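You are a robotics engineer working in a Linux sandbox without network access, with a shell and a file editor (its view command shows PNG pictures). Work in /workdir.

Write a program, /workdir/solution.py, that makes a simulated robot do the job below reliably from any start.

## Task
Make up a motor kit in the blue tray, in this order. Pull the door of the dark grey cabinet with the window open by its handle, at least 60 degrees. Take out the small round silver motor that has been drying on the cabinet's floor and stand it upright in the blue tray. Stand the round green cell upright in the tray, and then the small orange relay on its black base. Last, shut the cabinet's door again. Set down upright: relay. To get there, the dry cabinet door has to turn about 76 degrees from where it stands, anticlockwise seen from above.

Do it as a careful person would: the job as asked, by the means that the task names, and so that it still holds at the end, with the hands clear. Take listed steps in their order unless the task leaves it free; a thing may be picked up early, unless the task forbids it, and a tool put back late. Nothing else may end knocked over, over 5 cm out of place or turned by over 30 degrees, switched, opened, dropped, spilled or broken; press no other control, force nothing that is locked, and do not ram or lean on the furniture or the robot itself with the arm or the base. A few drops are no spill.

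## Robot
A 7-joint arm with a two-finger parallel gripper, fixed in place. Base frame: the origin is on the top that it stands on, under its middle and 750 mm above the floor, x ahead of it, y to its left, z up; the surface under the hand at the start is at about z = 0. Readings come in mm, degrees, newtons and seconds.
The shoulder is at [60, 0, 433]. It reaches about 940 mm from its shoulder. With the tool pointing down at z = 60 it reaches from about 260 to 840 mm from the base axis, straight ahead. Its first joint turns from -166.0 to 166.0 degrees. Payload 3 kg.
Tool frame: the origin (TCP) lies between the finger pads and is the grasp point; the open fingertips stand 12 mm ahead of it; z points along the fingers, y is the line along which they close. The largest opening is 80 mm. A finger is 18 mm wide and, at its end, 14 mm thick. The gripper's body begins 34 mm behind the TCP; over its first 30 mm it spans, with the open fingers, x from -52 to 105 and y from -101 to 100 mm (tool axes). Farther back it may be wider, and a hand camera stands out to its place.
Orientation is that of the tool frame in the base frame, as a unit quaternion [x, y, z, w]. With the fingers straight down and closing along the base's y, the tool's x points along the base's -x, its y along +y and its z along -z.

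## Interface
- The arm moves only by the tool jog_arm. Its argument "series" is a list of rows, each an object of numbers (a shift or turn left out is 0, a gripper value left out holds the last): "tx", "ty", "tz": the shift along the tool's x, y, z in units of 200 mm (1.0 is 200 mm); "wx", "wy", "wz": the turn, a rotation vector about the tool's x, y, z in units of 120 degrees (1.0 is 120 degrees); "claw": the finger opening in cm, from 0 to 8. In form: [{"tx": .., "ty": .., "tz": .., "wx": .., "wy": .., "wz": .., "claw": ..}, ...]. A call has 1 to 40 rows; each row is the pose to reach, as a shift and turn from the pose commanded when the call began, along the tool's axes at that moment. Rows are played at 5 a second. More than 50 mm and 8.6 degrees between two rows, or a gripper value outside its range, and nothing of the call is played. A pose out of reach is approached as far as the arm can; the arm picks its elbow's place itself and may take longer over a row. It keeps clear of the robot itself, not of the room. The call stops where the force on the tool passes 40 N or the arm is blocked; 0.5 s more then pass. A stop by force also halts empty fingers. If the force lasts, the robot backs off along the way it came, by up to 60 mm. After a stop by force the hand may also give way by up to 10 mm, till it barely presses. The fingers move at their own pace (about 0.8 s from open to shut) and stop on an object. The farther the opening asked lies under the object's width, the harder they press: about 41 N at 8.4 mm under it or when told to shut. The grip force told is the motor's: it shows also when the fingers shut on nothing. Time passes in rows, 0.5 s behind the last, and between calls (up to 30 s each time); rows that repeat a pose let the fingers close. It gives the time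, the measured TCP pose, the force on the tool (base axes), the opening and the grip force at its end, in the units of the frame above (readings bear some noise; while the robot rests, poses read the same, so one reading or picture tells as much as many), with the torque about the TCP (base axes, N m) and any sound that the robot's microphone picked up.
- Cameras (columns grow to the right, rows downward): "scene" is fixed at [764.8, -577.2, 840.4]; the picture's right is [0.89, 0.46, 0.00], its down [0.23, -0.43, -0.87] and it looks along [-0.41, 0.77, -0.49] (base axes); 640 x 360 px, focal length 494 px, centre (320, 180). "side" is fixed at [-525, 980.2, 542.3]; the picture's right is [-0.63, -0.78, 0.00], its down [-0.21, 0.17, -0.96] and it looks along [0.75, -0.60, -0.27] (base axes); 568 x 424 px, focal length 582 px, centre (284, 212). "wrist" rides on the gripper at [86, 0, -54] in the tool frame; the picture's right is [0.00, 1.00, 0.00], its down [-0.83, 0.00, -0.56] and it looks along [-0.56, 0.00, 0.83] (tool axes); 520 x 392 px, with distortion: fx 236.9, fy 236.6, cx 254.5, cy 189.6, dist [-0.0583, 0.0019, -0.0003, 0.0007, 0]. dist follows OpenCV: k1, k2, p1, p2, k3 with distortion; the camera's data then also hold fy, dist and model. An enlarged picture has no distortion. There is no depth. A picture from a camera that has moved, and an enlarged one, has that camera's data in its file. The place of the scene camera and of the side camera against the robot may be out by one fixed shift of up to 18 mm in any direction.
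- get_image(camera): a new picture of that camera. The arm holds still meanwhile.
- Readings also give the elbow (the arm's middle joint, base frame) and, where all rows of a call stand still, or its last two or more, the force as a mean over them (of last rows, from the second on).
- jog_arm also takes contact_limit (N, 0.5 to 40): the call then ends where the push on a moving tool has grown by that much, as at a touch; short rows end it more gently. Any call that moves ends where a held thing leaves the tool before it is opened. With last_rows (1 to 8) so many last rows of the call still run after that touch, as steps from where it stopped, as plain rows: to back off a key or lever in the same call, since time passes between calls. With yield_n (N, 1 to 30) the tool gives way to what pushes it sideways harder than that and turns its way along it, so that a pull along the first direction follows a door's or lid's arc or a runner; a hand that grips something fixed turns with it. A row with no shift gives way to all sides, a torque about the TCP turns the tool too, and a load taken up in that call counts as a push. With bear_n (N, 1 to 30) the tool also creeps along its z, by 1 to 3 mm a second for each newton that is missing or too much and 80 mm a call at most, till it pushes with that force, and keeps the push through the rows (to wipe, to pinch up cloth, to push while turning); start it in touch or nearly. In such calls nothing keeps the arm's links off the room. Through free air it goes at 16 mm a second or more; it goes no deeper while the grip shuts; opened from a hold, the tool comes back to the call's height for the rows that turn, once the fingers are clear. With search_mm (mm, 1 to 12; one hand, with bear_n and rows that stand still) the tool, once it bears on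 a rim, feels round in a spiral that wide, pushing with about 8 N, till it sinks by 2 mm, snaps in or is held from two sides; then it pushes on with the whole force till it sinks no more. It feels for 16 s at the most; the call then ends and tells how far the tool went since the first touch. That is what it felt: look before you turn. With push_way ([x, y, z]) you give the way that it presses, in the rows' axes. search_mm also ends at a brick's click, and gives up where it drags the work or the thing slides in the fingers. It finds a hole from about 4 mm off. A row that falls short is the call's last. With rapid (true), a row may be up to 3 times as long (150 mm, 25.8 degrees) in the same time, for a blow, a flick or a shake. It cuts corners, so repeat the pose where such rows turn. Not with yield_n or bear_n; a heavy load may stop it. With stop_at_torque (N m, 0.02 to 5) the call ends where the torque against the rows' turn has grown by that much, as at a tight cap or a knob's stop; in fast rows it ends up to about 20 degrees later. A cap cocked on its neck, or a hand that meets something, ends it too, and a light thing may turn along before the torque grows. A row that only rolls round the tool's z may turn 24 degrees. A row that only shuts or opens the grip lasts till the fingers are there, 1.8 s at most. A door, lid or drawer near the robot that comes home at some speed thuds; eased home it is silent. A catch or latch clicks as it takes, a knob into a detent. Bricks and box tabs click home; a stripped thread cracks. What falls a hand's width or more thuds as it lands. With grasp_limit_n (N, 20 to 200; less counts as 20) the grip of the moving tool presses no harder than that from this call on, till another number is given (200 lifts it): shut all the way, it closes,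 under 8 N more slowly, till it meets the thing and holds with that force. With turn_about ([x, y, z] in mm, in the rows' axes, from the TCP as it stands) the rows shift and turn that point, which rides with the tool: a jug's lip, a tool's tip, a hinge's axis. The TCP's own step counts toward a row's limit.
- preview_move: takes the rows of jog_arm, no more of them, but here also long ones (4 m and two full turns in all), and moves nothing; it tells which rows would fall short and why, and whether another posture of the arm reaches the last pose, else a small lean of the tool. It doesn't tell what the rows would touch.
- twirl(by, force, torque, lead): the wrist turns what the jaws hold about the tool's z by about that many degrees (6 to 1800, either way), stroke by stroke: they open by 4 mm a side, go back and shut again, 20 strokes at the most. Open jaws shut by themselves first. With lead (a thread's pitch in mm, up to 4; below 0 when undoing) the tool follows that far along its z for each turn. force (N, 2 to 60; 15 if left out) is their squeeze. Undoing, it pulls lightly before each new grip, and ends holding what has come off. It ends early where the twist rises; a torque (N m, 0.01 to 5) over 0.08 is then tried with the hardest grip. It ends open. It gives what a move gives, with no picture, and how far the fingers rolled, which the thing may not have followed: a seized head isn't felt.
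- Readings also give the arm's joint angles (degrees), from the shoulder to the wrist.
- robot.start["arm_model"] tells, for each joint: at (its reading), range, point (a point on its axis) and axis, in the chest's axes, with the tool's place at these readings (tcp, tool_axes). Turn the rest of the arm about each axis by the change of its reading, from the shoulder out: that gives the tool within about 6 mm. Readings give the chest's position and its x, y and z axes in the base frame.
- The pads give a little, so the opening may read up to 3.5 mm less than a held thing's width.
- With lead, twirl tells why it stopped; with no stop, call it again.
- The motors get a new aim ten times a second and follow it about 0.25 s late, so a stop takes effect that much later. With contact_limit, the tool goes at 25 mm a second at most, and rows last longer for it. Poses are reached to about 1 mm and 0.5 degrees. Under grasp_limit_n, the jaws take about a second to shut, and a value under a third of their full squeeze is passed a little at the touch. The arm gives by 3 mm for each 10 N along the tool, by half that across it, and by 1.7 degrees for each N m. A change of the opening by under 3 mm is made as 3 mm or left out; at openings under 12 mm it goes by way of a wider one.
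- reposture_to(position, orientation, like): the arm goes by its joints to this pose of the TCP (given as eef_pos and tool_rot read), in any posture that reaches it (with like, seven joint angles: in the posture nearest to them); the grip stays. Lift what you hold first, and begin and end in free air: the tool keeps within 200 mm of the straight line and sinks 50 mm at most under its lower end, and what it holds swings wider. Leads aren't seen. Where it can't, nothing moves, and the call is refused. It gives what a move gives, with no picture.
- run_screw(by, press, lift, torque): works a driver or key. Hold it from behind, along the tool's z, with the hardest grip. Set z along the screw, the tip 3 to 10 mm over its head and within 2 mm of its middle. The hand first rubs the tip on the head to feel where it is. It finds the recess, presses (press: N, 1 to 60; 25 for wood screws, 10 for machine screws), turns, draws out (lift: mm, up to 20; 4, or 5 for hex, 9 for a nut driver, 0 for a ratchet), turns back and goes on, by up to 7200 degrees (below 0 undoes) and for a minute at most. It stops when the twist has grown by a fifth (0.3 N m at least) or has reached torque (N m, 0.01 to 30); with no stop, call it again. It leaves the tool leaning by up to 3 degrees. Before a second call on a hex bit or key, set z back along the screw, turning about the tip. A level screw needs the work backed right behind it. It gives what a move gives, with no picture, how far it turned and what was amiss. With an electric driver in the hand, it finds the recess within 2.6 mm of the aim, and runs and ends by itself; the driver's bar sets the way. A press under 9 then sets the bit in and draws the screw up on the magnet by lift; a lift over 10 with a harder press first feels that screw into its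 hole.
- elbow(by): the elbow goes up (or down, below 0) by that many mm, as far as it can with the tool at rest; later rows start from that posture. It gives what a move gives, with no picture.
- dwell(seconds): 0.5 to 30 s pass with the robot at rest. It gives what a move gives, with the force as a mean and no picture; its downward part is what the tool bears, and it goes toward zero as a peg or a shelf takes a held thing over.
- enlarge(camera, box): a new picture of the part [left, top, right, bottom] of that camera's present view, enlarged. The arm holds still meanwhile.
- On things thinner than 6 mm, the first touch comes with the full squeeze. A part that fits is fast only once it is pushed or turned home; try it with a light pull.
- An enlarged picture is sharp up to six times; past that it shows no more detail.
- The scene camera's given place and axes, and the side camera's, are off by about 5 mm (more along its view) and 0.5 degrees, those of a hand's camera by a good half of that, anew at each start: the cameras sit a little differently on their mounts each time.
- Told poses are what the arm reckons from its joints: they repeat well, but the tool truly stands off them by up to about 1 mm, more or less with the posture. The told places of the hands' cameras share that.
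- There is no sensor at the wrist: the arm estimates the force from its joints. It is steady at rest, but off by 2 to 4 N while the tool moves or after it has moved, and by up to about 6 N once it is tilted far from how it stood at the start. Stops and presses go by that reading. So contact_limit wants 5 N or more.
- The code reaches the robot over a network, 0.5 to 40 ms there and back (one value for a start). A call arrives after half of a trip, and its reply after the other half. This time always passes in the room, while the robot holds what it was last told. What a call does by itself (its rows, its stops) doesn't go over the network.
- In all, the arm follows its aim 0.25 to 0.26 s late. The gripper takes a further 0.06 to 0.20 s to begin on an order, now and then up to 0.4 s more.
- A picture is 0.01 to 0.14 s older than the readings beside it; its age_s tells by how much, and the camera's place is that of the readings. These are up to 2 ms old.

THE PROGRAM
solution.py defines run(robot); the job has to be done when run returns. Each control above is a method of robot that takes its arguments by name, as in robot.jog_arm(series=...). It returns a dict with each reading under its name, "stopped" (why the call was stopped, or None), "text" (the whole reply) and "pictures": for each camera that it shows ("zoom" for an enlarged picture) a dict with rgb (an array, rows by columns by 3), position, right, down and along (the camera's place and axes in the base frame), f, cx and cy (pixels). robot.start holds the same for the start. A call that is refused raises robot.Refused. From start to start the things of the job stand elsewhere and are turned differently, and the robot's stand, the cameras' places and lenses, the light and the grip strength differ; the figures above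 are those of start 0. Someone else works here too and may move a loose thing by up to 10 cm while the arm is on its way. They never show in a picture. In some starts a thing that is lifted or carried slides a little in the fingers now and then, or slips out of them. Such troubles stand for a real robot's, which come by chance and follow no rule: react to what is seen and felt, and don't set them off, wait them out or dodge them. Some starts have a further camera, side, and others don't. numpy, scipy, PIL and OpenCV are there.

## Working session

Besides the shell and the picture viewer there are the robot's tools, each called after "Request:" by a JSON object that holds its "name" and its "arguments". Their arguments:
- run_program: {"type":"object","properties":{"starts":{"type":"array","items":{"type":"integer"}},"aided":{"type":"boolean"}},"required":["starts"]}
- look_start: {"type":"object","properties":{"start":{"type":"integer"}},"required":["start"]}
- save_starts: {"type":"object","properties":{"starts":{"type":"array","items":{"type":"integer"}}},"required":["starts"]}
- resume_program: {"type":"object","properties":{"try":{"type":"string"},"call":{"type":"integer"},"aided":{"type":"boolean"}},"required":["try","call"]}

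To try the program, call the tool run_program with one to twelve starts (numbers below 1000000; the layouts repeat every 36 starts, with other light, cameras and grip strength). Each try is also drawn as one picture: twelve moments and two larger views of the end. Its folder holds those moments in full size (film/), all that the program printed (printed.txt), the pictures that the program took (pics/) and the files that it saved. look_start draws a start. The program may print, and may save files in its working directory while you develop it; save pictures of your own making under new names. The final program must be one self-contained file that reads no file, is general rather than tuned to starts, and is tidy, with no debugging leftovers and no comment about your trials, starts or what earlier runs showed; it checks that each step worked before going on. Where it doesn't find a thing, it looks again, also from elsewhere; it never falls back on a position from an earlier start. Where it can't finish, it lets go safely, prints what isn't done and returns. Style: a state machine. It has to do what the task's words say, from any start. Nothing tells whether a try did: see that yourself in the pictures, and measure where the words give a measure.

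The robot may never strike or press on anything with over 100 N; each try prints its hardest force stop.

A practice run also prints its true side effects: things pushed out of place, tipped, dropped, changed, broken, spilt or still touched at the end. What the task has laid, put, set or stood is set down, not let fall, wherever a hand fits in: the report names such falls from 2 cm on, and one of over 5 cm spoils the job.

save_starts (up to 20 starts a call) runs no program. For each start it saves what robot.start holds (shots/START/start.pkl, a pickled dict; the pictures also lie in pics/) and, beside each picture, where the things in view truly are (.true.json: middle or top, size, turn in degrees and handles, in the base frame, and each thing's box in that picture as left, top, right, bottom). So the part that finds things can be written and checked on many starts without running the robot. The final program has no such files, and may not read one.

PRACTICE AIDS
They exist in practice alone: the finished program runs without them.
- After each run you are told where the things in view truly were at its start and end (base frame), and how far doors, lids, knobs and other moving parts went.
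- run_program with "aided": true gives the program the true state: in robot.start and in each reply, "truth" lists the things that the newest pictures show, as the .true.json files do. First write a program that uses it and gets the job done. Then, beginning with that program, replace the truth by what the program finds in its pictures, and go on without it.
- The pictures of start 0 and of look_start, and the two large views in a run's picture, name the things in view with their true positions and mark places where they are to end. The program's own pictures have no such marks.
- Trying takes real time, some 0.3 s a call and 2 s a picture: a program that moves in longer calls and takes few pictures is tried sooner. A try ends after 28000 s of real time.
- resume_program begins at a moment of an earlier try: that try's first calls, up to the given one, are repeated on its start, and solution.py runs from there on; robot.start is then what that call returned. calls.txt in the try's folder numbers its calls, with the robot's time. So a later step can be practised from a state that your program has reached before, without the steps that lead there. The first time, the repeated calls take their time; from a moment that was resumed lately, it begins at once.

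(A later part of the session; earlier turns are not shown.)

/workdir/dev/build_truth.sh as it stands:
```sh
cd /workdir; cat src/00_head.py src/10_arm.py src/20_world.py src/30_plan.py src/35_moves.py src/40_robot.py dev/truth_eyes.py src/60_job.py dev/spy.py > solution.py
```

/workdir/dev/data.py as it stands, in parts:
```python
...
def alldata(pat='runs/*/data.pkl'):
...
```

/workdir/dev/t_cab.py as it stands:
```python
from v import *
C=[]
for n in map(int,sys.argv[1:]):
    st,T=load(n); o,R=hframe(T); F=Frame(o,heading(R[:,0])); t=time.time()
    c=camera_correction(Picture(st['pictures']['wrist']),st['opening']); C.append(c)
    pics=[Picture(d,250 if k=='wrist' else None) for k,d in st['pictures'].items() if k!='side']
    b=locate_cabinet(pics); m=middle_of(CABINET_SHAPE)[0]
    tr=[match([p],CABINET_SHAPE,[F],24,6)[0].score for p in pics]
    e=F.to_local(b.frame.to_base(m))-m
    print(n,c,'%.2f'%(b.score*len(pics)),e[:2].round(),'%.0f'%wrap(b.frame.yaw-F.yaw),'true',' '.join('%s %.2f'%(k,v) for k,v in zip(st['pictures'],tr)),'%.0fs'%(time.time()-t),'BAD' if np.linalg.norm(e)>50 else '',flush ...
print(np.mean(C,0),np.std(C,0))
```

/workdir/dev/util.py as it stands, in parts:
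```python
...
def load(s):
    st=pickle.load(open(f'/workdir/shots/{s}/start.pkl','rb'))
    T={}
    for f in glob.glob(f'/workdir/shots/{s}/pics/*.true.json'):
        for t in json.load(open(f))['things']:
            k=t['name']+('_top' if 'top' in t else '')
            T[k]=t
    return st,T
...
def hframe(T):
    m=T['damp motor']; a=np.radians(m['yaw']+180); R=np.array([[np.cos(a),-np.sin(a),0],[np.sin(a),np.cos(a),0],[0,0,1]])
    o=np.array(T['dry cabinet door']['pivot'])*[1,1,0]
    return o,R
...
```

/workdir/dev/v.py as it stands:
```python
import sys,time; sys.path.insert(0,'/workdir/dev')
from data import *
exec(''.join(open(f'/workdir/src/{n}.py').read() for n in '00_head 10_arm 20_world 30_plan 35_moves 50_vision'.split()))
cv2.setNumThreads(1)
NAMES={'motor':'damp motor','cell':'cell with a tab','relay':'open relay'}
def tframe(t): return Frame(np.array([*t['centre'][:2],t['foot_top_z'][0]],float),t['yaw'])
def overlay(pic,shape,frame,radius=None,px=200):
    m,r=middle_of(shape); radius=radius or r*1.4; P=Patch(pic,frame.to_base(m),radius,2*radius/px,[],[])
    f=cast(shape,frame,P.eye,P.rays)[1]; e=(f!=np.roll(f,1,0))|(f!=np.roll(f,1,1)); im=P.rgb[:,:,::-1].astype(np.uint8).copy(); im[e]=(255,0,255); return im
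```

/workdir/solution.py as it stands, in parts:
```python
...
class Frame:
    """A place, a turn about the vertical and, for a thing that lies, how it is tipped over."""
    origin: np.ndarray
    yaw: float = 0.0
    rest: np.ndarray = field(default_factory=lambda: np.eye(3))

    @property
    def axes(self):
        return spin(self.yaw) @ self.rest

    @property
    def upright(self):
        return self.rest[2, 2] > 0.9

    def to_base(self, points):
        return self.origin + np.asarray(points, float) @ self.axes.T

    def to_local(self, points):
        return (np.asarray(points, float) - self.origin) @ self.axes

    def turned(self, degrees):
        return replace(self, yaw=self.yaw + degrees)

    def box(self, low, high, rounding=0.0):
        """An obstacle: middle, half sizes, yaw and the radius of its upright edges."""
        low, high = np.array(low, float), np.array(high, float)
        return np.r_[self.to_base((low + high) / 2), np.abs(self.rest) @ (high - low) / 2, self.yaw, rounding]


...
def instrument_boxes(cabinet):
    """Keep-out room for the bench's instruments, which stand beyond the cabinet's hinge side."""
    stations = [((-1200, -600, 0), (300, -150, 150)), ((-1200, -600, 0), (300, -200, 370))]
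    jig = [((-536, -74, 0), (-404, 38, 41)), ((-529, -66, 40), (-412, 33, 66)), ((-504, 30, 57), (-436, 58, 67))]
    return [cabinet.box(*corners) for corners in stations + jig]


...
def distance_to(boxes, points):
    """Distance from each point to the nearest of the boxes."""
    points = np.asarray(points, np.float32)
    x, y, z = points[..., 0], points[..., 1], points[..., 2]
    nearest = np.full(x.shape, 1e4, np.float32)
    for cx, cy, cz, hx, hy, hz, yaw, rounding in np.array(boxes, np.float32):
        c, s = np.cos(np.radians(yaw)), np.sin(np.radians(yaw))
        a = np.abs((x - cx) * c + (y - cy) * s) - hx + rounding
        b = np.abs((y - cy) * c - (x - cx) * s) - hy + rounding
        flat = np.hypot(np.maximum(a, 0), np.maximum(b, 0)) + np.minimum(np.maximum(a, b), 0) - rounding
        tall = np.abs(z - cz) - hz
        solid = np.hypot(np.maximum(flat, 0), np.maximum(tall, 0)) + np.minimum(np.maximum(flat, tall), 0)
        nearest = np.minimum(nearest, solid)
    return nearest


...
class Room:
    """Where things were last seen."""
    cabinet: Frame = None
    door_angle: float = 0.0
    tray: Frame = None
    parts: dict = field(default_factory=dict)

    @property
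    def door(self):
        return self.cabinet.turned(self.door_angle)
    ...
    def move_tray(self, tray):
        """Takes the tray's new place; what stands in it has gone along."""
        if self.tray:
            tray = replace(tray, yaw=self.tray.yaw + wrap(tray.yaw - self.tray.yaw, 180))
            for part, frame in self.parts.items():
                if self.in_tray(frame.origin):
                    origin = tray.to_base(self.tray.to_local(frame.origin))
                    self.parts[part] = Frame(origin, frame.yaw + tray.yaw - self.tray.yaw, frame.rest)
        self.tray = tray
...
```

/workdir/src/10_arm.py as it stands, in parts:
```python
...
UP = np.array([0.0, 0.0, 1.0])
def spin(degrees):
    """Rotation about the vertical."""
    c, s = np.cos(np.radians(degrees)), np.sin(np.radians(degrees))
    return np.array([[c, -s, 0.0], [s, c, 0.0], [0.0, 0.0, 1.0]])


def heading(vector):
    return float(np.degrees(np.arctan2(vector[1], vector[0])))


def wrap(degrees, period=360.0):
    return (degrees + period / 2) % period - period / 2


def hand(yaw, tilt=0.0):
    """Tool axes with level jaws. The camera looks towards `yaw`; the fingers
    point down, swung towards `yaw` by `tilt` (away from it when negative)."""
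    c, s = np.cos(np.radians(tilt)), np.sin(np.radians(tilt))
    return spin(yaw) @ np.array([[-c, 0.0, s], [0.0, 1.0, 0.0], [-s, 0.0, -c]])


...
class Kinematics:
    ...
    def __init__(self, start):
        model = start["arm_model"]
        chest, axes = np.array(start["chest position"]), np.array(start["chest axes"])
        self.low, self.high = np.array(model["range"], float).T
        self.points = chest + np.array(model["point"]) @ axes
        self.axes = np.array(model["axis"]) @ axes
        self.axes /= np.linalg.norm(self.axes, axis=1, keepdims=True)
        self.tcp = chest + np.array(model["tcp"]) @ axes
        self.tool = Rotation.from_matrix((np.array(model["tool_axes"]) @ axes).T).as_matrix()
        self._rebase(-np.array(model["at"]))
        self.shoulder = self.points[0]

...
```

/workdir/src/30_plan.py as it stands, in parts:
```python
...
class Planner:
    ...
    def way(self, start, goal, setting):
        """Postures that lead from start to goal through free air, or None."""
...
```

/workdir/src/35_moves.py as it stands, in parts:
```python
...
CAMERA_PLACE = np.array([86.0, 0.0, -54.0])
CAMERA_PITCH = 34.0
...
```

```bash
cd /workdir && mkdir -p old/src_v2 && cp src/* old/src_v2/ && cat > src/20_world.py <<'EOF'
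# --------------------------------------------------------------------------
# The things of the job and the room they take up
# --------------------------------------------------------------------------

@dataclass
class Frame:
    """A place, a turn about the vertical and, for a thing that lies, how it is tipped over."""
    origin: np.ndarray
    yaw: float = 0.0
    rest: np.ndarray = field(default_factory=lambda: np.eye(3))

    @property
    def axes(self):
        return spin(self.yaw) @ self.rest

    @property
    def upright(self):
        return self.rest[2, 2] > 0.9

    def to_base(self, points):
        return self.origin + np.asarray(points, float) @ self.axes.T

    def to_local(self, points):
        return (np.asarray(points, float) - self.origin) @ self.axes

    def shifted(self, shift):
        return replace(self, origin=self.origin + shift)

    def turned(self, degrees, pivot=(0, 0, 0)):
        """Turned about the vertical through one of its own points."""
        turned = replace(self, yaw=self.yaw + degrees)
        return turned.shifted(self.to_base(pivot) - turned.to_base(pivot))

    def box(self, low, high, rounding=0.0):
        """An obstacle: middle, half sizes, yaw and the radius of its upright edges."""
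        low, high = np.array(low, float), np.array(high, float)
        return np.r_[self.to_base((low + high) / 2), np.abs(self.rest) @ (high - low) / 2, self.yaw, rounding]


@dataclass(frozen=True)
class Solid:
    """A box, or the upright cylinder within it."""
    low: tuple
    high: tuple
    colour: str = None
    is_round: bool = False


class Shape:
    """Solids that make up a thing. Its frame has the origin under its foot and z along its height."""

    def __init__(self, *solids):
        self.solids = solids
        self.corners = np.array([corner for solid in solids for corner in product(*zip(solid.low, solid.high))], float)
        self.low, self.high = self.corners.min(axis=0), self.corners.max(axis=0)
        self.middle, self.size = (self.low + self.high) / 2, self.high - self.low

    def boxes(self, frame):
        return [frame.box(solid.low, solid.high) for solid in self.solids]

    def resting(self, spot, yaw, rest=np.eye(3)):
        """Its frame when it rests on a level surface with its middle over the spot."""
        frame = Frame(np.zeros(3), yaw, rest)
        return frame.shifted(spot - [*frame.to_base(self.middle)[:2], frame.to_base(self.corners)[:, 2].min()])


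class Part(Shape):
    """A part of the kit, with the ways to take it: (axis that the jaws close along, width, height)."""

    def __init__(self, name, solids, grips):
        super().__init__(*solids)
        self.name, self.grips = name, grips
        self.is_round = solids[0].is_round
        rolls = {0: 90} if self.is_round else {0: 95, 90: 100, 180: 95, 270: 100}
        self.lying_rests = [tipped(angle) @ spin(roll) for roll, angle in rolls.items()]

    def boxes(self, frame):
        return [frame.box(self.low, self.high, self.high[0] if self.is_round and frame.upright else 0)]


def cylinder(radius, foot, top, colour=None, x=0.0):
    return Solid((x - radius, -radius, foot), (x + radius, radius, top), colour, True)


MOTOR = Part("motor", [cylinder(13.4, 0, 3.5), cylinder(13.2, 3.5, 37), cylinder(4.5, 37, 40),
                       cylinder(3.5, 42.5, 49, "orange")], [(1, 27, 24), (1, 27, 30)])
CELL = Part("cell", [cylinder(13, 0, 49.8, "green"), cylinder(4, 49.8, 50)], [(1, 26, 31), (1, 26, 42)])
RELAY = Part("relay", [Solid((-15, -11, 0), (15, 11, 4), "black"), cylinder(8, 4, 22, "orange", x=-4.5),
                       Solid((8.5, -7, 4), (11.5, 7, 24), "orange"), Solid((-13, -6, 24), (13, 6, 26))],
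             [(1, 16, 17.5), (0, 26, 17.5)])
KIT = (MOTOR, CELL, RELAY)

TRAY_FLOOR = 3.0
TRAY = Shape(*(Solid(low, high, "blue") for low, high in (
    ((-75, -60, 0), (-72, 60, 30)), ((72, -60, 0), (75, 60, 30)), ((-75, -60, 0), (75, -57, 30)),
    ((-75, 57, 0), (75, 60, 30)), ((-75, -60, 0), (75, 60, TRAY_FLOOR)))))
TRAY_WALLS = Shape(*TRAY.solids[:4])

# The cabinet's frame: origin on the bench under the hinge, x into the cabinet, y along the shut door.
CABINET_FLOOR = 100.0
HANDLE, HANDLE_WIDTH = np.array([-40.0, 333.0, 250.0]), 10.0
DOOR = Shape(Solid((-8, -3, 100), (10, 357, 400), "dark"), Solid((-8.5, 23, 125), (10.5, 331, 376), "dark"))
HANDLE_BAR = Shape(Solid((-46, 327, 188), (-34, 339, 312)), Solid((-46, 327, 188), (0, 339, 200)),
                   Solid((-46, 327, 300), (0, 339, 312)))
CABINET = Shape(Solid((11, -3, 0), (291, 357, 400), "dark"), Solid((10, 7, 12), (11, 347, 96), "pale"),
                Solid((9, 180, 36), (10, 256, 66), "dark"), *DOOR.solids)
CABINET_PANEL = Shape(Solid((10, 7, 12), (11, 347, 96), "pale"), Solid((9, 180, 36), (10, 256, 66), "black"),
                      Solid((-8, -3, 100), (10, 357, 123), "black"))
# The cabinet's base, back, roof, sides, shelf and switch.
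CABINET_WALLS = Shape(*(Solid(*corners) for corners in (
    ((8, -3, 0), (291, 357, CABINET_FLOOR)), ((270, -3, 0), (291, 357, 400)), ((10, -3, 384), (291, 357, 400)),
    ((10, -3, 0), (291, 14, 400)), ((10, 341, 0), (291, 357, 400)), ((55, -3, 276), (291, 357, 286)),
    ((-6, 298, 22), (10, 329, 70)))))
# Room kept for the bench's instruments, which stand beyond the cabinet's hinge side.
INSTRUMENTS = Shape(*(Solid(*corners) for corners in (
    ((-1200, -600, 0), (300, -150, 150)), ((-1200, -600, 0), (300, -200, 370)), ((-536, -74, 0), (-404, 38, 41)),
    ((-529, -66, 40), (-412, 33, 66)), ((-504, 30, 57), (-436, 58, 67)))))

BASE = Frame(np.zeros(3))
BENCH_TOP = [BASE.box((-3000, -3000, -100), (3000, 3000, 0))]
BENCH_CLUTTER = [BASE.box((-3000, -3000, -100), (3000, 3000, 50))]
# Until the cabinet is found, anything of its height may stand anywhere round the robot.
UNKNOWN = [BASE.turned(yaw).box((400, -3000, 0), (3000, 3000, 410)) for yaw in range(0, 360, 45)]
STAND_PLATE = Shape(Solid((-210, -138, 57), (143, 215, 101)))
STAND = STAND_PLATE.boxes(BASE) + [BASE.box((-130, -130, 0), (130, 130, 70), 130),
                                   BASE.box((-205, 130, 100), (-135, 200, 1200), 35)]
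OWN_COLUMN = [BASE.box((-95, -95, 100), (135, 95, 200), 70), BASE.box((-10, -70, 100), (130, 70, 400), 70),
              BASE.box((-55, -115, 365), (175, 115, 500), 115)]


def distance_to(boxes, points):
    """Distance from each point to the nearest of the boxes."""
    points = np.asarray(points, np.float32)
    x, y, z = points[..., 0], points[..., 1], points[..., 2]
    nearest = np.full(x.shape, 1e4, np.float32)
    for cx, cy, cz, hx, hy, hz, yaw, rounding in np.array(boxes, np.float32):
        c, s = np.cos(np.radians(yaw)), np.sin(np.radians(yaw))
        a = np.abs((x - cx) * c + (y - cy) * s) - hx + rounding
        b = np.abs((y - cy) * c - (x - cx) * s) - hy + rounding
        flat = np.hypot(np.maximum(a, 0), np.maximum(b, 0)) + np.minimum(np.maximum(a, b), 0) - rounding
        tall = np.abs(z - cz) - hz
        solid = np.hypot(np.maximum(flat, 0), np.maximum(tall, 0)) + np.minimum(np.maximum(flat, tall), 0)
        nearest = np.minimum(nearest, solid)
    return nearest


@dataclass
class Room:
    """Where things were last seen."""
    cabinet: Frame = None
    door_angle: float = 0.0
    tray: Frame = None
    parts: dict = field(default_factory=dict)

    @property
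    def door(self):
        return self.cabinet.turned(self.door_angle)

    def things(self, without=None):
        """The shapes that stand on the bench, each with its frame."""
        things = [(CABINET_WALLS, self.cabinet), (DOOR, self.door), (HANDLE_BAR, self.door),
                  (TRAY_WALLS, self.tray), *self.parts.items()]
        return [(shape, frame) for shape, frame in things if frame and shape is not without]

    def boxes(self, without=None):
        """All that the arm has to clear, the bench's top apart."""
        if not self.cabinet:
            return STAND + UNKNOWN
        things = self.things(without) + [(INSTRUMENTS, self.cabinet)]
        return STAND + [box for shape, frame in things for box in shape.boxes(frame)]

    def in_tray(self, point):
        return self.tray is not None and (np.abs(self.tray.to_local(point)[:2]) < TRAY.high[:2] - 6).all()

    def in_cabinet(self, point):
        x, y, _ = self.cabinet.to_local(point)
        return 10 < x < 291 and -3 < y < 357

    def floor_under(self, point):
        height = CABINET_FLOOR if self.in_cabinet(point) else TRAY_FLOOR if self.in_tray(point) else 0.0
        return np.array([point[0], point[1], height])

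    def middle_of(self, part):
        return self.parts[part].to_base(part.middle)

    def stands_in_tray(self, part):
        return part in self.parts and self.parts[part].upright and self.in_tray(self.middle_of(part))

    def move_tray(self, tray):
        """Takes the tray's new place; what stands in it has gone along."""
        if self.tray:
            tray = replace(tray, yaw=self.tray.yaw + wrap(tray.yaw - self.tray.yaw, 180))
            for part, frame in self.parts.items():
                if self.in_tray(self.middle_of(part)):
                    origin = tray.to_base(self.tray.to_local(frame.origin))
                    self.parts[part] = Frame(origin, frame.yaw + tray.yaw - self.tray.yaw, frame.rest)
        self.tray = tray


EOF
python - <<'EOF'
p='src/10_arm.py'; s=open(p).read()
s=s.replace('''def heading(vector):''','''def tipped(degrees):
    """Rotation that tips the vertical over towards x."""
    return Rotation.from_euler("y", degrees, degrees=True).as_matrix()


def heading(vector):''')
open(p,'w').write(s)
EOF
cat > src/50_vision.py <<'EOF'
# --------------------------------------------------------------------------
# Seeing: a shape is drawn as the camera would see it, and matched by edges and colour
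# --------------------------------------------------------------------------

EDGE_SHARE = 0.6
GRAIN = 0.012


def ramp(values, start, end):
    return np.clip((values - start) / (end - start), 0, 1)


def colour_map(rgb, colour):
    """How well each pixel fits the colour, from 0 to 1."""
    red, green, blue = np.log(rgb + 6).transpose(2, 0, 1)
    if colour == "green":
        return ramp(np.minimum(green - red, green - blue + 0.05), 0.05, 0.25)
    if colour == "blue":
        return ramp(blue - green, 0.25, 0.42) * ramp(blue - red, 0.3, 0.5)
    if colour == "orange":
        return ramp(red - blue, 0.55, 0.95) * ramp(red - green, 0.0, 0.15)
    if colour == "pale":
        return ramp(rgb.min(axis=2), 45, 85)
    if colour == "dark":
        return ramp(rgb[..., 0], 135, 75) * ramp(np.abs(blue - red), 0.6, 0.4)
    return ramp(rgb.max(axis=2), 85, 45)


def edge_map(image):
    """Edges of any contrast, as their strength times the cosine and sine of twice their direction."""
    shape = (*image.shape[:2], -1)
    image = cv2.GaussianBlur(image, (0, 0), 0.9)
    gx, gy = (cv2.Sobel(image, cv2.CV_32F, *order, scale=1 / 8).reshape(shape) for order in ((1, 0), (0, 1)))
    xx, yy, xy = ((a * b).mean(axis=2) for a, b in ((gx, gx), (gy, gy), (gx, gy)))
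    scale = 0.5 * (xx + yy) + 1.2 * cv2.GaussianBlur(xx + yy, (0, 0), 2.0) + GRAIN ** 2
    return np.dstack([(xx - yy) / scale, 2 * xy / scale])


def cast(shape, frame, eye, rays):
    """Where rays first meet a shape, in ray lengths, and on which face: 3 times the solid's number plus an axis."""
    start = frame.to_local(eye).astype(np.float32)
    rays = np.ascontiguousarray((rays @ frame.axes.astype(np.float32)).transpose(2, 0, 1))
    depth, face = np.full(rays.shape[1:], np.inf, np.float32), np.full(rays.shape[1:], -1)
    with np.errstate(divide="ignore", invalid="ignore"):
        for n, solid in enumerate(shape.solids):
            low, high = np.float32(solid.low) - start, np.float32(solid.high) - start
            a, b = low[:, None, None] / rays, high[:, None, None] / rays
            enter, leave = np.minimum(a, b), np.maximum(a, b)
            if solid.is_round:
                (x, y, _), radius = (low + high) / 2, (high[0] - low[0]) / 2
                flat, towards = rays[0] ** 2 + rays[1] ** 2, rays[0] * x + rays[1] * y
                root = np.sqrt(towards ** 2 - flat * (x * x + y * y - radius ** 2))
                enter[:2], leave[:2] = (towards - root) / flat, (towards + root) / flat
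            first = enter.max(axis=0)
            hit = (first > 0) & (first < np.minimum(leave.min(axis=0), depth))
            depth[hit], face[hit] = first[hit], 3 * n + enter[:, hit].argmax(axis=0)
    return depth, face


class Picture:
    """A camera's picture. `rows` limits the part in use; `correction` shifts the camera along its own axes."""

    def __init__(self, data, rows=None, correction=(0, 0, 0)):
        self.rgb = np.asarray(data["rgb"], np.float32)[:rows]
        self.axes = np.array([data["right"], data["down"], data["along"]], float).T
        self.eye = np.array(data["position"], float) + self.axes @ correction
        self.focal = np.array([data["f"], data.get("fy") or data["f"]])
        self.centre = np.array([data["cx"], data["cy"]]) - 0.5
        self.k1, self.k2 = (0, 0) if data.get("dist") is None else data["dist"][:2]

    def pixels(self, points):
        """Where points show, and whether they are within the picture."""
        local = (points - self.eye) @ self.axes
        flat = np.clip(local[..., :2] / np.maximum(local[..., 2:], 1e-3), -1.5, 1.5)
        square = (flat ** 2).sum(axis=-1, keepdims=True)
        pixels = self.centre + self.focal * flat * (1 + self.k1 * square + self.k2 * square ** 2)
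        inside = (pixels >= 0) & (pixels <= np.array(self.rgb.shape[1::-1]) - 1)
        return pixels.astype(np.float32), inside.all(axis=-1) & (local[..., 2] > 0)


class Patch:
    """A picture round a point, redrawn as if looked at squarely, with `scale` mm to a pixel."""

    def __init__(self, picture, centre, half, scale, colours, hiders):
        self.eye, self.half, self.scale, self.colours = picture.eye, half, scale, colours
        self.distance = np.linalg.norm(centre - self.eye)
        along = (centre - self.eye) / self.distance
        right = np.cross(picture.axes[:, 1], along)
        right /= np.linalg.norm(right)
        self.axes = np.column_stack([right, np.cross(along, right), along])
        x, y = np.meshgrid(*[np.arange(-half, half + 1) * scale] * 2)
        self.rays = np.float32(np.dstack([x, y, np.full_like(x, self.distance, float)]) @ self.axes.T)
        pixels, self.shown = picture.pixels(self.eye + self.rays)
        shrink = scale * picture.focal[0] / self.distance
        rgb = cv2.GaussianBlur(picture.rgb, (0, 0), 0.4 * shrink) if shrink > 1.3 else picture.rgb
        self.rgb = cv2.remap(rgb, pixels, None, cv2.INTER_CUBIC, borderMode=cv2.BORDER_REPLICATE).clip(0, 255)
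        for shape, frame in hiders:
            self.shown &= cast(shape, frame, self.eye, self.rays)[0] > 1 - 30 / self.distance
        tints = [colour_map(self.rgb, colour) - 0.5 for colour in colours]
        self.features = np.float32(np.dstack([edge_map(np.log(self.rgb + 15)), *tints]) * self.shown[..., None])

    def template(self, shape, frame, half):
        """Weights for the features, whose sum is near 1 where the shape is and near 0 elsewhere."""
        inner = slice(self.half - half, self.half + half + 1)
        face = cast(shape, frame, self.eye, self.rays[inner, inner])[1]
        edges = edge_map(np.float32(face))
        tints = []
        for colour in self.colours:
            own = np.array([solid.colour == colour for solid in shape.solids] + [False])[face // 3]
            beside = ~own & (cv2.dilate(np.uint8(own), cv2.getStructuringElement(cv2.MORPH_ELLIPSE, (11, 11))) > 0)
            tints.append((own - beside * own.sum() / (beside.sum() + 1)) / (np.sqrt(own.sum()) + 1))
        weight = (1 - EDGE_SHARE) / (sum(tint.clip(0).sum() for tint in tints) + 1e-6)
        return np.float32(np.dstack([EDGE_SHARE * edges / ((edges ** 2).sum() + 1e-6), *(weight * t for t in tints)]))

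    def scores(self, shape, frame, half, points):
        """How well the shape fits when it is moved from the patch's centre to each of the points."""
        response = cv2.matchTemplate(self.features, self.template(shape, frame, half), cv2.TM_CCORR)
        local = (points - self.eye) @ self.axes
        pixels = local[:, :2] / local[:, 2:] * self.distance / self.scale + self.half - half
        return cv2.remap(response, np.float32(pixels[None]), None, cv2.INTER_CUBIC, borderMode=cv2.BORDER_REPLICATE)[0]


@dataclass
class Sighting:
    score: float
    frame: Frame


def best(sightings):
    return max(sightings, key=lambda sighting: sighting.score, default=Sighting(0.0, None))


def match(pictures, shape, frames, reach, scale, hiders=(), plane=np.eye(3)[:2]):
    """The best fit of each of the frames when it may shift by up to `reach` along the plane."""
    centre, radius = np.mean([frame.to_base(shape.middle) for frame in frames], axis=0), np.linalg.norm(shape.size) / 2
    steps = np.arange(-reach, reach + 1e-6, scale / 2 if reach < 12 * scale else scale)
    shifts = np.array(list(product(steps, steps))) @ plane
    colours = sorted({solid.colour for solid in shape.solids} - {None})
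    scores = np.zeros((len(frames), len(shifts)))
    for picture in pictures:
        half = int(radius / scale / np.sqrt(max(1 - (radius / np.linalg.norm(centre - picture.eye)) ** 2, 0.4))) + 4
        patch = Patch(picture, centre, half + 3 + int(1.4 * reach / scale), scale, colours, hiders)
        if patch.shown.any():
            scores += [patch.scores(shape, frame, half, centre + shifts) for frame in frames]
    return [Sighting(row.max() / len(pictures), frame.shifted(shifts[row.argmax()])) for frame, row in zip(frames, scores)]


def refine(pictures, shape, frame, steps, hiders=()):
    """Homes in on a shape; each step gives the reach, the scale and the turns to try."""
    for reach, scale, turns in steps:
        sighting = best(match(pictures, shape, [frame.turned(turn, shape.middle) for turn in turns], reach, scale, hiders))
        frame = sighting.frame
    return sighting


def leading(sightings, shape, count):
    """The frames of the best sightings that differ from each other."""
    frames = []
    for sighting in sorted(sightings, key=lambda sighting: -sighting.score):
        corners = sighting.frame.to_base(shape.corners)
        if len(frames) < count and all(np.abs(corners - other.to_base(shape.corners)).max() > shape.size.max() / 2
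                                       for other in frames):
            frames.append(sighting.frame)
    return frames


def tiles(room, pictures, around, radius, step):
    """Spots on the bench and the cabinet's floor that show in the pictures, within the radius."""
    xs, ys = 10 + step * (np.arange(-int(1000 / step), int(280 / step)) + 0.5), np.arange(-200, 400, step)
    spots = [room.floor_under(room.cabinet.to_base((x, y, 0))) for x, y in product(xs, ys)]
    return [spot for spot in spots if np.linalg.norm((spot - around)[:2]) < radius + 0.7 * step
            and (room.door_angle > 30 or not room.in_cabinet(spot)) and any(p.pixels(spot)[1] for p in pictures)]


def camera_correction(picture, opening):
    """How far the wrist camera sits from its told place, along its axes, as the fingers in its picture show."""
    pad, back = opening / 2 + np.array([0, 9.4]), opening / 2 + np.array([9.4, 13.2])
    fingers = Shape(*(Solid((-8.8, min(side * y), -4.5), (8.8, max(side * y), 13), colour)
                      for side in (-1, 1) for y, colour in ((pad, "dark"), (back, None))))
    axes = picture.axes @ spin(-90) @ hand(0, CAMERA_PITCH).T @ hand(0, 0)
    tcp = picture.eye - axes @ CAMERA_PLACE
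    along = (tcp - picture.eye) / np.linalg.norm(CAMERA_PLACE)
    frames = [Frame(tcp + depth * along, 0, axes) for depth in np.arange(-12, 12.1, 0.75)]
    seen = best(match([picture], fingers, frames, 9, 0.5, plane=np.array([axes[:, 1], np.cross(along, axes[:, 1])])))
    return (tcp - seen.frame.origin) @ picture.axes if seen.score > 0.25 else np.zeros(3)


def locate_cabinet(pictures):
    """Searches all round the robot for a cabinet whose door is turned its way."""
    found = []
    for x, y in product(range(-1120, 1121, 160), repeat=2):
        if 500 < np.hypot(x, y) < 1150:
            frames = [CABINET.resting(np.array([x, y, 0]), heading((x, y)) + turn) for turn in range(-60, 61, 12)]
            found += match(pictures, CABINET, frames, 96, 12)
    steps = ((60, 10, range(-12, 13, 6)), (20, 6, range(-4, 5, 2)))
    return best(refine(pictures, CABINET, frame, steps) for frame in leading(found, CABINET, 6))


def measure_cabinet(picture, guess):
    steps = ((44, 4, range(-12, 13, 3)), (8, 2, range(-2, 3)), (3, 1.2, np.arange(-0.6, 0.7, 0.3)))
    return refine([picture], CABINET_PANEL, guess, steps)


def measure_door(picture, room, angles):
    """The angle, out of those given, at which the door fits the picture best, and the score."""
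    seen = best(match([picture], DOOR, [room.cabinet.turned(angle)], 1.5, 1.5)[0] for angle in angles)
    return seen.frame.yaw - room.cabinet.yaw, seen.score


def find_tray(pictures, room, around, radius):
    hiders = [(CABINET_WALLS, room.cabinet), (DOOR, room.door), (STAND_PLATE, BASE)]
    found = []
    for spot in tiles(room, pictures, around, radius, 80):
        if not room.in_cabinet(spot):
            frames = [Frame(spot * [1, 1, 0], yaw) for yaw in range(0, 180, 15)]
            found += match(pictures, TRAY, frames, 52, 4, hiders)
    steps = ((24, 3, (-10, -5, 0, 5, 10)), (6, 1.5, (-3, -1.5, 0, 1.5, 3)), (2, 1, (-0.7, 0, 0.7)))
    return best(refine(pictures, TRAY, frame, steps, hiders) for frame in leading(found, TRAY, 3))


def fit_part(pictures, room, part, frame, reach=10):
    """Homes in on a part that is about where the frame says."""
    turns = (0,) if part.is_round and frame.upright else np.arange(-2, 3)
    frame = part.resting(room.floor_under(frame.to_base(part.middle)), frame.yaw, frame.rest)
    steps = ((reach, 1, 8 * np.array(turns)), (3, 0.7, 2.5 * np.array(turns)))
    return refine(pictures, part, frame, steps, room.things(without=part) + [(STAND_PLATE, BASE)])


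def find_part(pictures, room, part, around, radius, may_lie):
    """The best fit of a part within the radius, upright or, if it may, lying."""
    poses = [(yaw, np.eye(3)) for yaw in range(0, 360, 360 if part.is_round else 24)]
    if may_lie:
        poses += product(range(0, 360, 24), part.lying_rests)
    hiders = room.things(without=part) + [(STAND_PLATE, BASE)]
    found = []
    for spot in tiles(room, pictures, around, radius, 56):
        for upright in (True, False)[:1 + may_lie]:
            frames = [part.resting(spot, yaw, rest) for yaw, rest in poses if (rest[2, 2] > 0.9) == upright]
            found += match(pictures, part, frames, 36, 1.5, hiders)
    return best(fit_part(pictures, room, part, frame) for frame in leading(found, part, 12))


EOF
cd dev && python - <<'EOF'
s=open('v.py').read()
s=s.replace("m,r=middle_of(shape); radius=radius or r*1.4; P=Patch(pic,frame.to_base(m),radius,2*radius/px,[],[])","radius=radius or np.linalg.norm(shape.size)*0.7; P=Patch(pic,frame.to_base(shape.middle),px//2,2*radius/px,[],[])")
s+='''
def truecab(D,x):
    o,R=hframe([y for y in D if y['run']==x['run'] and 'damp motor' in y['truth'] and 'dry cabinet door' in y['truth']][0]['truth']); return Frame(o,heading(R[:,0]))
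_c={}
def corr(D,x):
    if x['run'] not in _c:
        s=[y for y in D if y['run']==x['run'] and y['tag'].startswith('survey')][0]; _c[x['run']]=camera_correction(Picture(s['pic']),s['last']['opening'])
    return _c[x['run']]
def trueroom(D,x):
    T=x['truth']; r=Room(truecab(D,x),T['dry cabinet door']['now'])
    if 'blue board tray' in T: r.tray=tframe(T['blue board tray'])
    for p in KIT:
        if NAMES[p.name] in T and T[NAMES[p.name]]['tilt']<5: r.parts[p]=tframe(T[NAMES[p.name]])
    return r
'''
open('v.py','w').write(s)
EOF
cat > t_search.py <<'EOF'
from v import *
D=alldata('runs/008*/data.pkl')
def err(s,T,per=360): return '%.2f e%.0f/%.0f%s'%(s.score,np.linalg.norm(s.frame.origin-T.origin),wrap(s.frame.yaw-T.yaw,per) if per else 0,'' if s.frame.upright else ' LYING') if s.frame else 'none'
for x in D:
    if x['tag'] not in sys.argv[1:]: continue
    room=trueroom(D,x); p=Picture(x['pic'],250,corr(D,x)); out=[x['run'][-2:],x['tag']]; t=time.time(); tag,name=x['tag'].split()
    c=room.cabinet.to_base((-270,150,0))
    if tag in('survey','over','down'):
        out+=['| tray',err(find_tray([p],room,*((c,500) if tag=='survey' else (room.tray.origin,100))),room.tray,180),p.pixels(room.tray.origin)[0].round()]
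    for part in KIT:
        if (tag=='survey' and part is not MOTOR) or (tag in('close','shelf','placed') and (part.name==name or room.stands_in_tray(part))):
            T=room.parts[part]; s=find_part([p],room,part,*((c,400,False) if tag=='survey' else (T.origin,100,True)))
            out+=['|',part.name,err(s,T,0 if part.is_round else 360),'true %.2f'%fit_part([p],room,part,T,3).score,'' if p.pixels(T.origin+15*UP)[1] else 'OUT']
    print(*out,'%.0fs'%(time.time()-t),flush=True)
EOF
export OMP_NUM_THREADS=1; (python t_search.py "survey motor" "shelf motor" > /tmp/a.txt &  python t_search.py "close cell" "close relay"> /tmp/b.txt; wait); sort -k2,2 -s /tmp/a.txt; cat /tmp/b.txt
```

```text
36 shelf motor | motor 0.48 e1/0 true 0.48  1s
38 shelf motor | motor 0.44 e2/0 true 0.44  1s
40 shelf motor | motor 0.59 e0/0 true 0.58  1s
45 shelf motor | motor 0.47 e0/0 true 0.47  1s
51 shelf motor | motor 0.53 e1/0 true 0.53  1s
52 shelf motor | motor 0.45 e3/0 true 0.45  1s
54 shelf motor | motor 0.52 e0/0 true 0.51  1s
59 shelf motor | motor 0.44 e1/0 true 0.44  1s
60 shelf motor | motor 0.54 e1/0 true 0.54  1s
63 shelf motor | motor 0.48 e2/0 true 0.48  1s
64 shelf motor | motor 0.49 e3/0 true 0.49  1s
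67 shelf motor | motor 0.50 e1/0 true 0.50  1s
36 survey motor | tray 0.26 e504/-3 [156. 261.] | cell 0.53 e2/0 true 0.53  | relay 0.54 e2/-2 true 0.54  8s
38 survey motor | tray 0.25 e497/-81 [165. 270.] | cell 0.47 e2/0 true 0.47  | relay 0.49 e3/2 true 0.49  7s
40 survey motor | tray 0.56 e2/0 [305. 156.] | cell 0.54 e2/0 true 0.54  | relay 0.56 e1/2 true 0.55  6s
45 survey motor | tray 0.25 e468/80 [194. 268.] | cell 0.60 e1/0 true 0.60  | relay 0.55 e1/-178 true 0.54  7s
51 survey motor | tray 0.83 e2/-0 [215.  97.] | cell 0.60 e1/0 true 0.60  | relay 0.58 e2/0 true 0.58  6s
52 survey motor | tray 0.25 e477/-54 [166. 256.] | cell 0.60 e1/0 true 0.60  | relay 0.41 e0/1 true 0.41  7s
54 survey motor | tray 0.26 e443/-71 [200. 258.] | cell 0.34 e363/0 true 0.27  | relay 0.56 e0/-0 true 0.56  7s
59 survey motor | tray 0.53 e1/0 [183. 224.] | cell 0.61 e3/0 true 0.61  | relay 0.32 e322/55 true 0.00 OUT 8s
60 survey motor | tray 0.62 e3/0 [295. 105.] | cell 0.62 e2/0 true 0.62  | relay 0.50 e3/-2 true 0.50  6s
63 survey motor | tray 0.76 e2/0 [333. 109.] | cell 0.58 e2/0 true 0.58  | relay 0.58 e2/-3 true 0.58  6s
64 survey motor | tray 0.38 e14/89 [149. 246.] | cell 0.63 e1/0 true 0.63  | relay 0.50 e2/2 true 0.51  7s
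67 survey motor | tray 0.67 e3/-0 [325. 158.] | cell 0.59 e4/0 true 0.59  | relay 0.59 e3/-0 true 0.58  6s
36 close cell | motor 0.26 e104/0 true 0.10 OUT | cell 0.61 e1/0 true 0.61  2s
36 close relay | motor 0.09 e149/0 LYING true 0.00 OUT | cell none true 0.00 OUT | relay 0.68 e1/1 true 0.69  4s
36 close relay | motor 0.47 e2/0 true 0.47  | cell 0.50 e2/0 true 0.50  | relay 0.52 e2/180 true 0.49  6s
38 close cell | motor none true 0.00 OUT | cell 0.53 e0/0 true 0.53  1s
40 close cell | motor 0.20 e94/0 LYING true 0.20  | cell 0.55 e0/0 true 0.55  2s
40 close relay | motor none true 0.00 OUT | cell none true 0.00 OUT | relay 0.51 e1/-1 true 0.51  3s
40 close relay | motor 0.47 e1/0 true 0.47  | cell 0.60 e1/0 true 0.60  | relay 0.61 e1/-178 true 0.59  6s
45 close cell | motor 0.13 e114/0 LYING true 0.00 OUT | cell 0.62 e1/0 true 0.62  2s
45 close relay | motor none true 0.00 OUT | cell none true 0.00 OUT | relay 0.58 e1/0 true 0.58  4s
45 close relay | motor 0.45 e0/0 true 0.45  | cell 0.50 e0/0 true 0.50  | relay none true 0.00 OUT 2s
51 close cell | motor 0.17 e129/0 LYING true 0.09 OUT | cell 0.67 e1/0 true 0.67  2s
51 close relay | motor 0.15 e155/0 LYING true 0.00 OUT | cell 0.21 e155/0 LYING true 0.00 OUT | relay 0.64 e0/0 true 0.64  5s
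51 close relay | motor 0.44 e1/0 true 0.43  | cell 0.61 e1/0 true 0.60  | relay 0.62 e1/0 true 0.62  5s
52 close cell | motor none true 0.00 OUT | cell 0.60 e1/0 true 0.61  1s
54 close cell | motor 0.68 e0/0 true 0.68  | cell 0.63 e1/0 true 0.63  2s
54 close relay | motor none true 0.00 OUT | cell none true 0.00 OUT | relay 0.63 e0/-0 true 0.63  4s
59 close cell | motor 0.41 e119/0 LYING true 0.00 OUT | cell 0.62 e2/0 true 0.62  2s
59 close relay | motor none true 0.00 OUT | cell none true 0.00 OUT | relay 0.64 e2/-1 true 0.65  3s
59 close relay | motor 0.48 e2/0 true 0.48  | cell 0.58 e1/0 true 0.58  | relay 0.57 e1/0 true 0.57  6s
60 close cell | motor none true 0.00 OUT | cell 0.70 e3/0 true 0.70  1s
60 close relay | motor 0.13 e164/0 LYING true 0.00 OUT | cell 0.21 e107/0 LYING true 0.00 OUT | relay 0.64 e1/1 true 0.64  5s
60 close relay | motor 0.45 e1/0 true 0.45  | cell 0.55 e1/0 true 0.55  | relay 0.54 e0/-0 true 0.54  6s
63 close cell | motor 0.24 e133/0 LYING true 0.11  | cell 0.69 e1/0 true 0.69  2s
63 close relay | motor 0.21 e107/0 LYING true 0.00 OUT | cell 0.20 e80/0 LYING true 0.00 OUT | relay 0.67 e0/-0 true 0.67  4s
67 close cell | motor none true 0.00 OUT | cell 0.38 e1/0 true 0.38  1s
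```

```bash
cd /workdir && wc -l src/*
grep -h -A22 "STATE SHUT_DOOR" runs/008_start36/printed.txt runs/008_start51/printed.txt | grep jog_ | cut -c1-200; python - <<'EOF'
import sys; sys.path.insert(0,'dev')
from util import *
print([np.round(load(n)[0]['eef_pos']).astype(int).tolist() for n in range(36)])
L=[]
for n in range(36):
    st,T=load(n); o,R=hframe(T)
    t=T.get('blue board tray'); c=t['centre'] if t else T['blue board tray_top']['top']
    L.append([((np.array(p)-o)@R)[:2] for p in (c,T['cell with a tab']['centre'],T['open relay']['centre'],[0,0,0])])
L=np.array(L); print(L.min(0),L.max(0))
EOF
```

```text
   15 src/00_head.py
  138 src/10_arm.py
  199 src/20_world.py
  191 src/30_plan.py
  114 src/35_moves.py
   78 src/40_robot.py
  242 src/50_vision.py
  224 src/60_job.py
 1201 total
92 jog_ 161.0 [344.4 430.8 197.9] [ 72.  22. -15. 127.   9.  41.  -2.] F [1.1, -1.1, -2.8] w 30.6 0.0   
97 jog_ 171.7 [366.4 110.7 270.1] [  31.   -1.  -26.  148.   30.   72. -156.] F [1.2, -2.2, -3.3] w 30.6 0.1   
98 jog_ 172.8 [366.5 110.8 270. ] [  31.   -2.  -26.  148.   30.   71. -156.] F [1.2, -0.5, -2.7] w 9.9 40.5   
99 jog_ 174.9 [321.9 187.3 270. ] [  36.  -11.  -20.  160.   47.   58. -144.] F [0.7, -2.5, -2.6] w 9.9 39.9   
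100 jog_ 177.0 [299.2 272.7 269.9] [  46.  -13.  -10.  164.   74.   43. -138.] F [2.6, -2.2, -1.2] w 9.9 40.4   
101 jog_ 179.1 [299.4 362.  269.9] [  54.   -5.   -0.  155.  104.   29. -137.] F [3.3, -2.5, 0.4] w 9.9 39.7   
102 jog_ 181.2 [323.2 448.  269.8] [  58.    8.    4.  138.  127.   15. -141.] F [2.5, -4.6, -0.3] w 9.9 39.6   
103 jog_ 183.3 [367.9 523.1 269.9] [  67.   21.   -3.  116.  149.    3. -149.] F [2.4, -5.8, 0.8] w 9.9 39.8  ['heard: click'] 
104 jog_ 184.6 [368.3 525.2 270.7] [  67.   22.   -3.  116.  148.    3. -148.] F [0.6, -3.2, 0.2] w 32.0 0.2   
105 jog_ 186.1 [355.  495.8 301.3] [  66.   14.   -2.  122.  146.    1. -147.] F [0.1, -2.3, 0.1] w 32.0 0.0   
107 jog_ 209.4 [ 307.  -181.4  152.1] [-56.  11.  18. 156. -10.  38.   2.] F [0.4, -2.3, -0.5] w 30.7 0.0   
114 jog_ 220.3 [  75.1 -397.6  289.5] [ -80.    2.  -18.  138.   25.   69. -152.] F [0.3, -1.9, 0.7] w 30.7 0.0   
115 jog_ 221.6 [  75.1 -397.6  289.4] [ -80.    2.  -18.  138.   25.   69. -152.] F [0.8, -1.8, 0.7] w 10.0 40.6   
116 jog_ 223.8 [ 153.3 -337.5  289.3] [ -74.  -12.  -14.  156.   37.   55. -136.] F [-1.6, -2.2, 1.3] w 10.0 40.3   
117 jog_ 225.8 [ 245.3 -302.8  288.9] [ -63.  -19.   -4.  166.   58.   38. -121.] F [-1.7, -0.3, 0.2] w 10.0 40.1   
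118 jog_ 228.0 [ 343.3 -296.5  289.1] [ -52.  -12.    8.  160.   86.   19. -112.] F [-2.9, -2.0, 3.7] w 10.0 40.1   
119 jog_ 230.1 [ 439.1 -318.8  289.1] [ -45.    4.   14.  142.  106.    0. -108.] F [-3.6, -4.2, 3.6] w 10.0 39.6   
120 jog_ 232.2 [ 520.7 -364.6  289.2] [ -50.   22.   25.  117.  112.  -20. -102.] F [-14.6, 5.6, 4.9] w 10.0 39.7  ['heard: click'] 
121 jog_ 233.7 [ 520.7 -364.6  289.2] [ -50.   22.   25.  117.  112.  -20. -102.] F [-0.6, 0.9, 0.8] w 31.8 0.1   
122 jog_ 235.2 [ 510.1 -351.9  325.5] [ -58.   18.   34.  118.  120.  -22. -112.] F [-0.6, -0.7, -0.4] w 31.8 0.0   
[[233, 313, 386], [361, 406, 477], [48, 473, 434], [365, 231, 388], [378, -304, 429], [287, 277, 400], [404, 269, 472], [459, 224, 459], [368, -316, 470], [314, 318, 471], [438, 207, 460], [544, 32, 404], [217, -314, 478], [500, 19, 397], [382, -173, 447], [453, -71, 477], [350, -336, 438], [255, -416, 469], [433, 242, 488], [233, -392, 457], [113, -425, 456], [376, -307, 427], [490, 21, 446], [185, 487, 446], [469, 126, 403], [444, 52, 437], [387, 300, 487], [485, -11, 444], [80, 403, 415], [190, 525, 453], [401, 274, 437], [104, -392, 483], [0, 392, 423], [424, 270, 474], [532, 37, 463], [352, 258, 439]]
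[[-348.6  176.8]
 [-488.   -53. ]
 [-495.   123. ]
 [-770.   222.7]] [[ -75.7  312.5]
 [ -47.   359. ]
 [ -50.   360. ]
 [-620.   223. ]]
```

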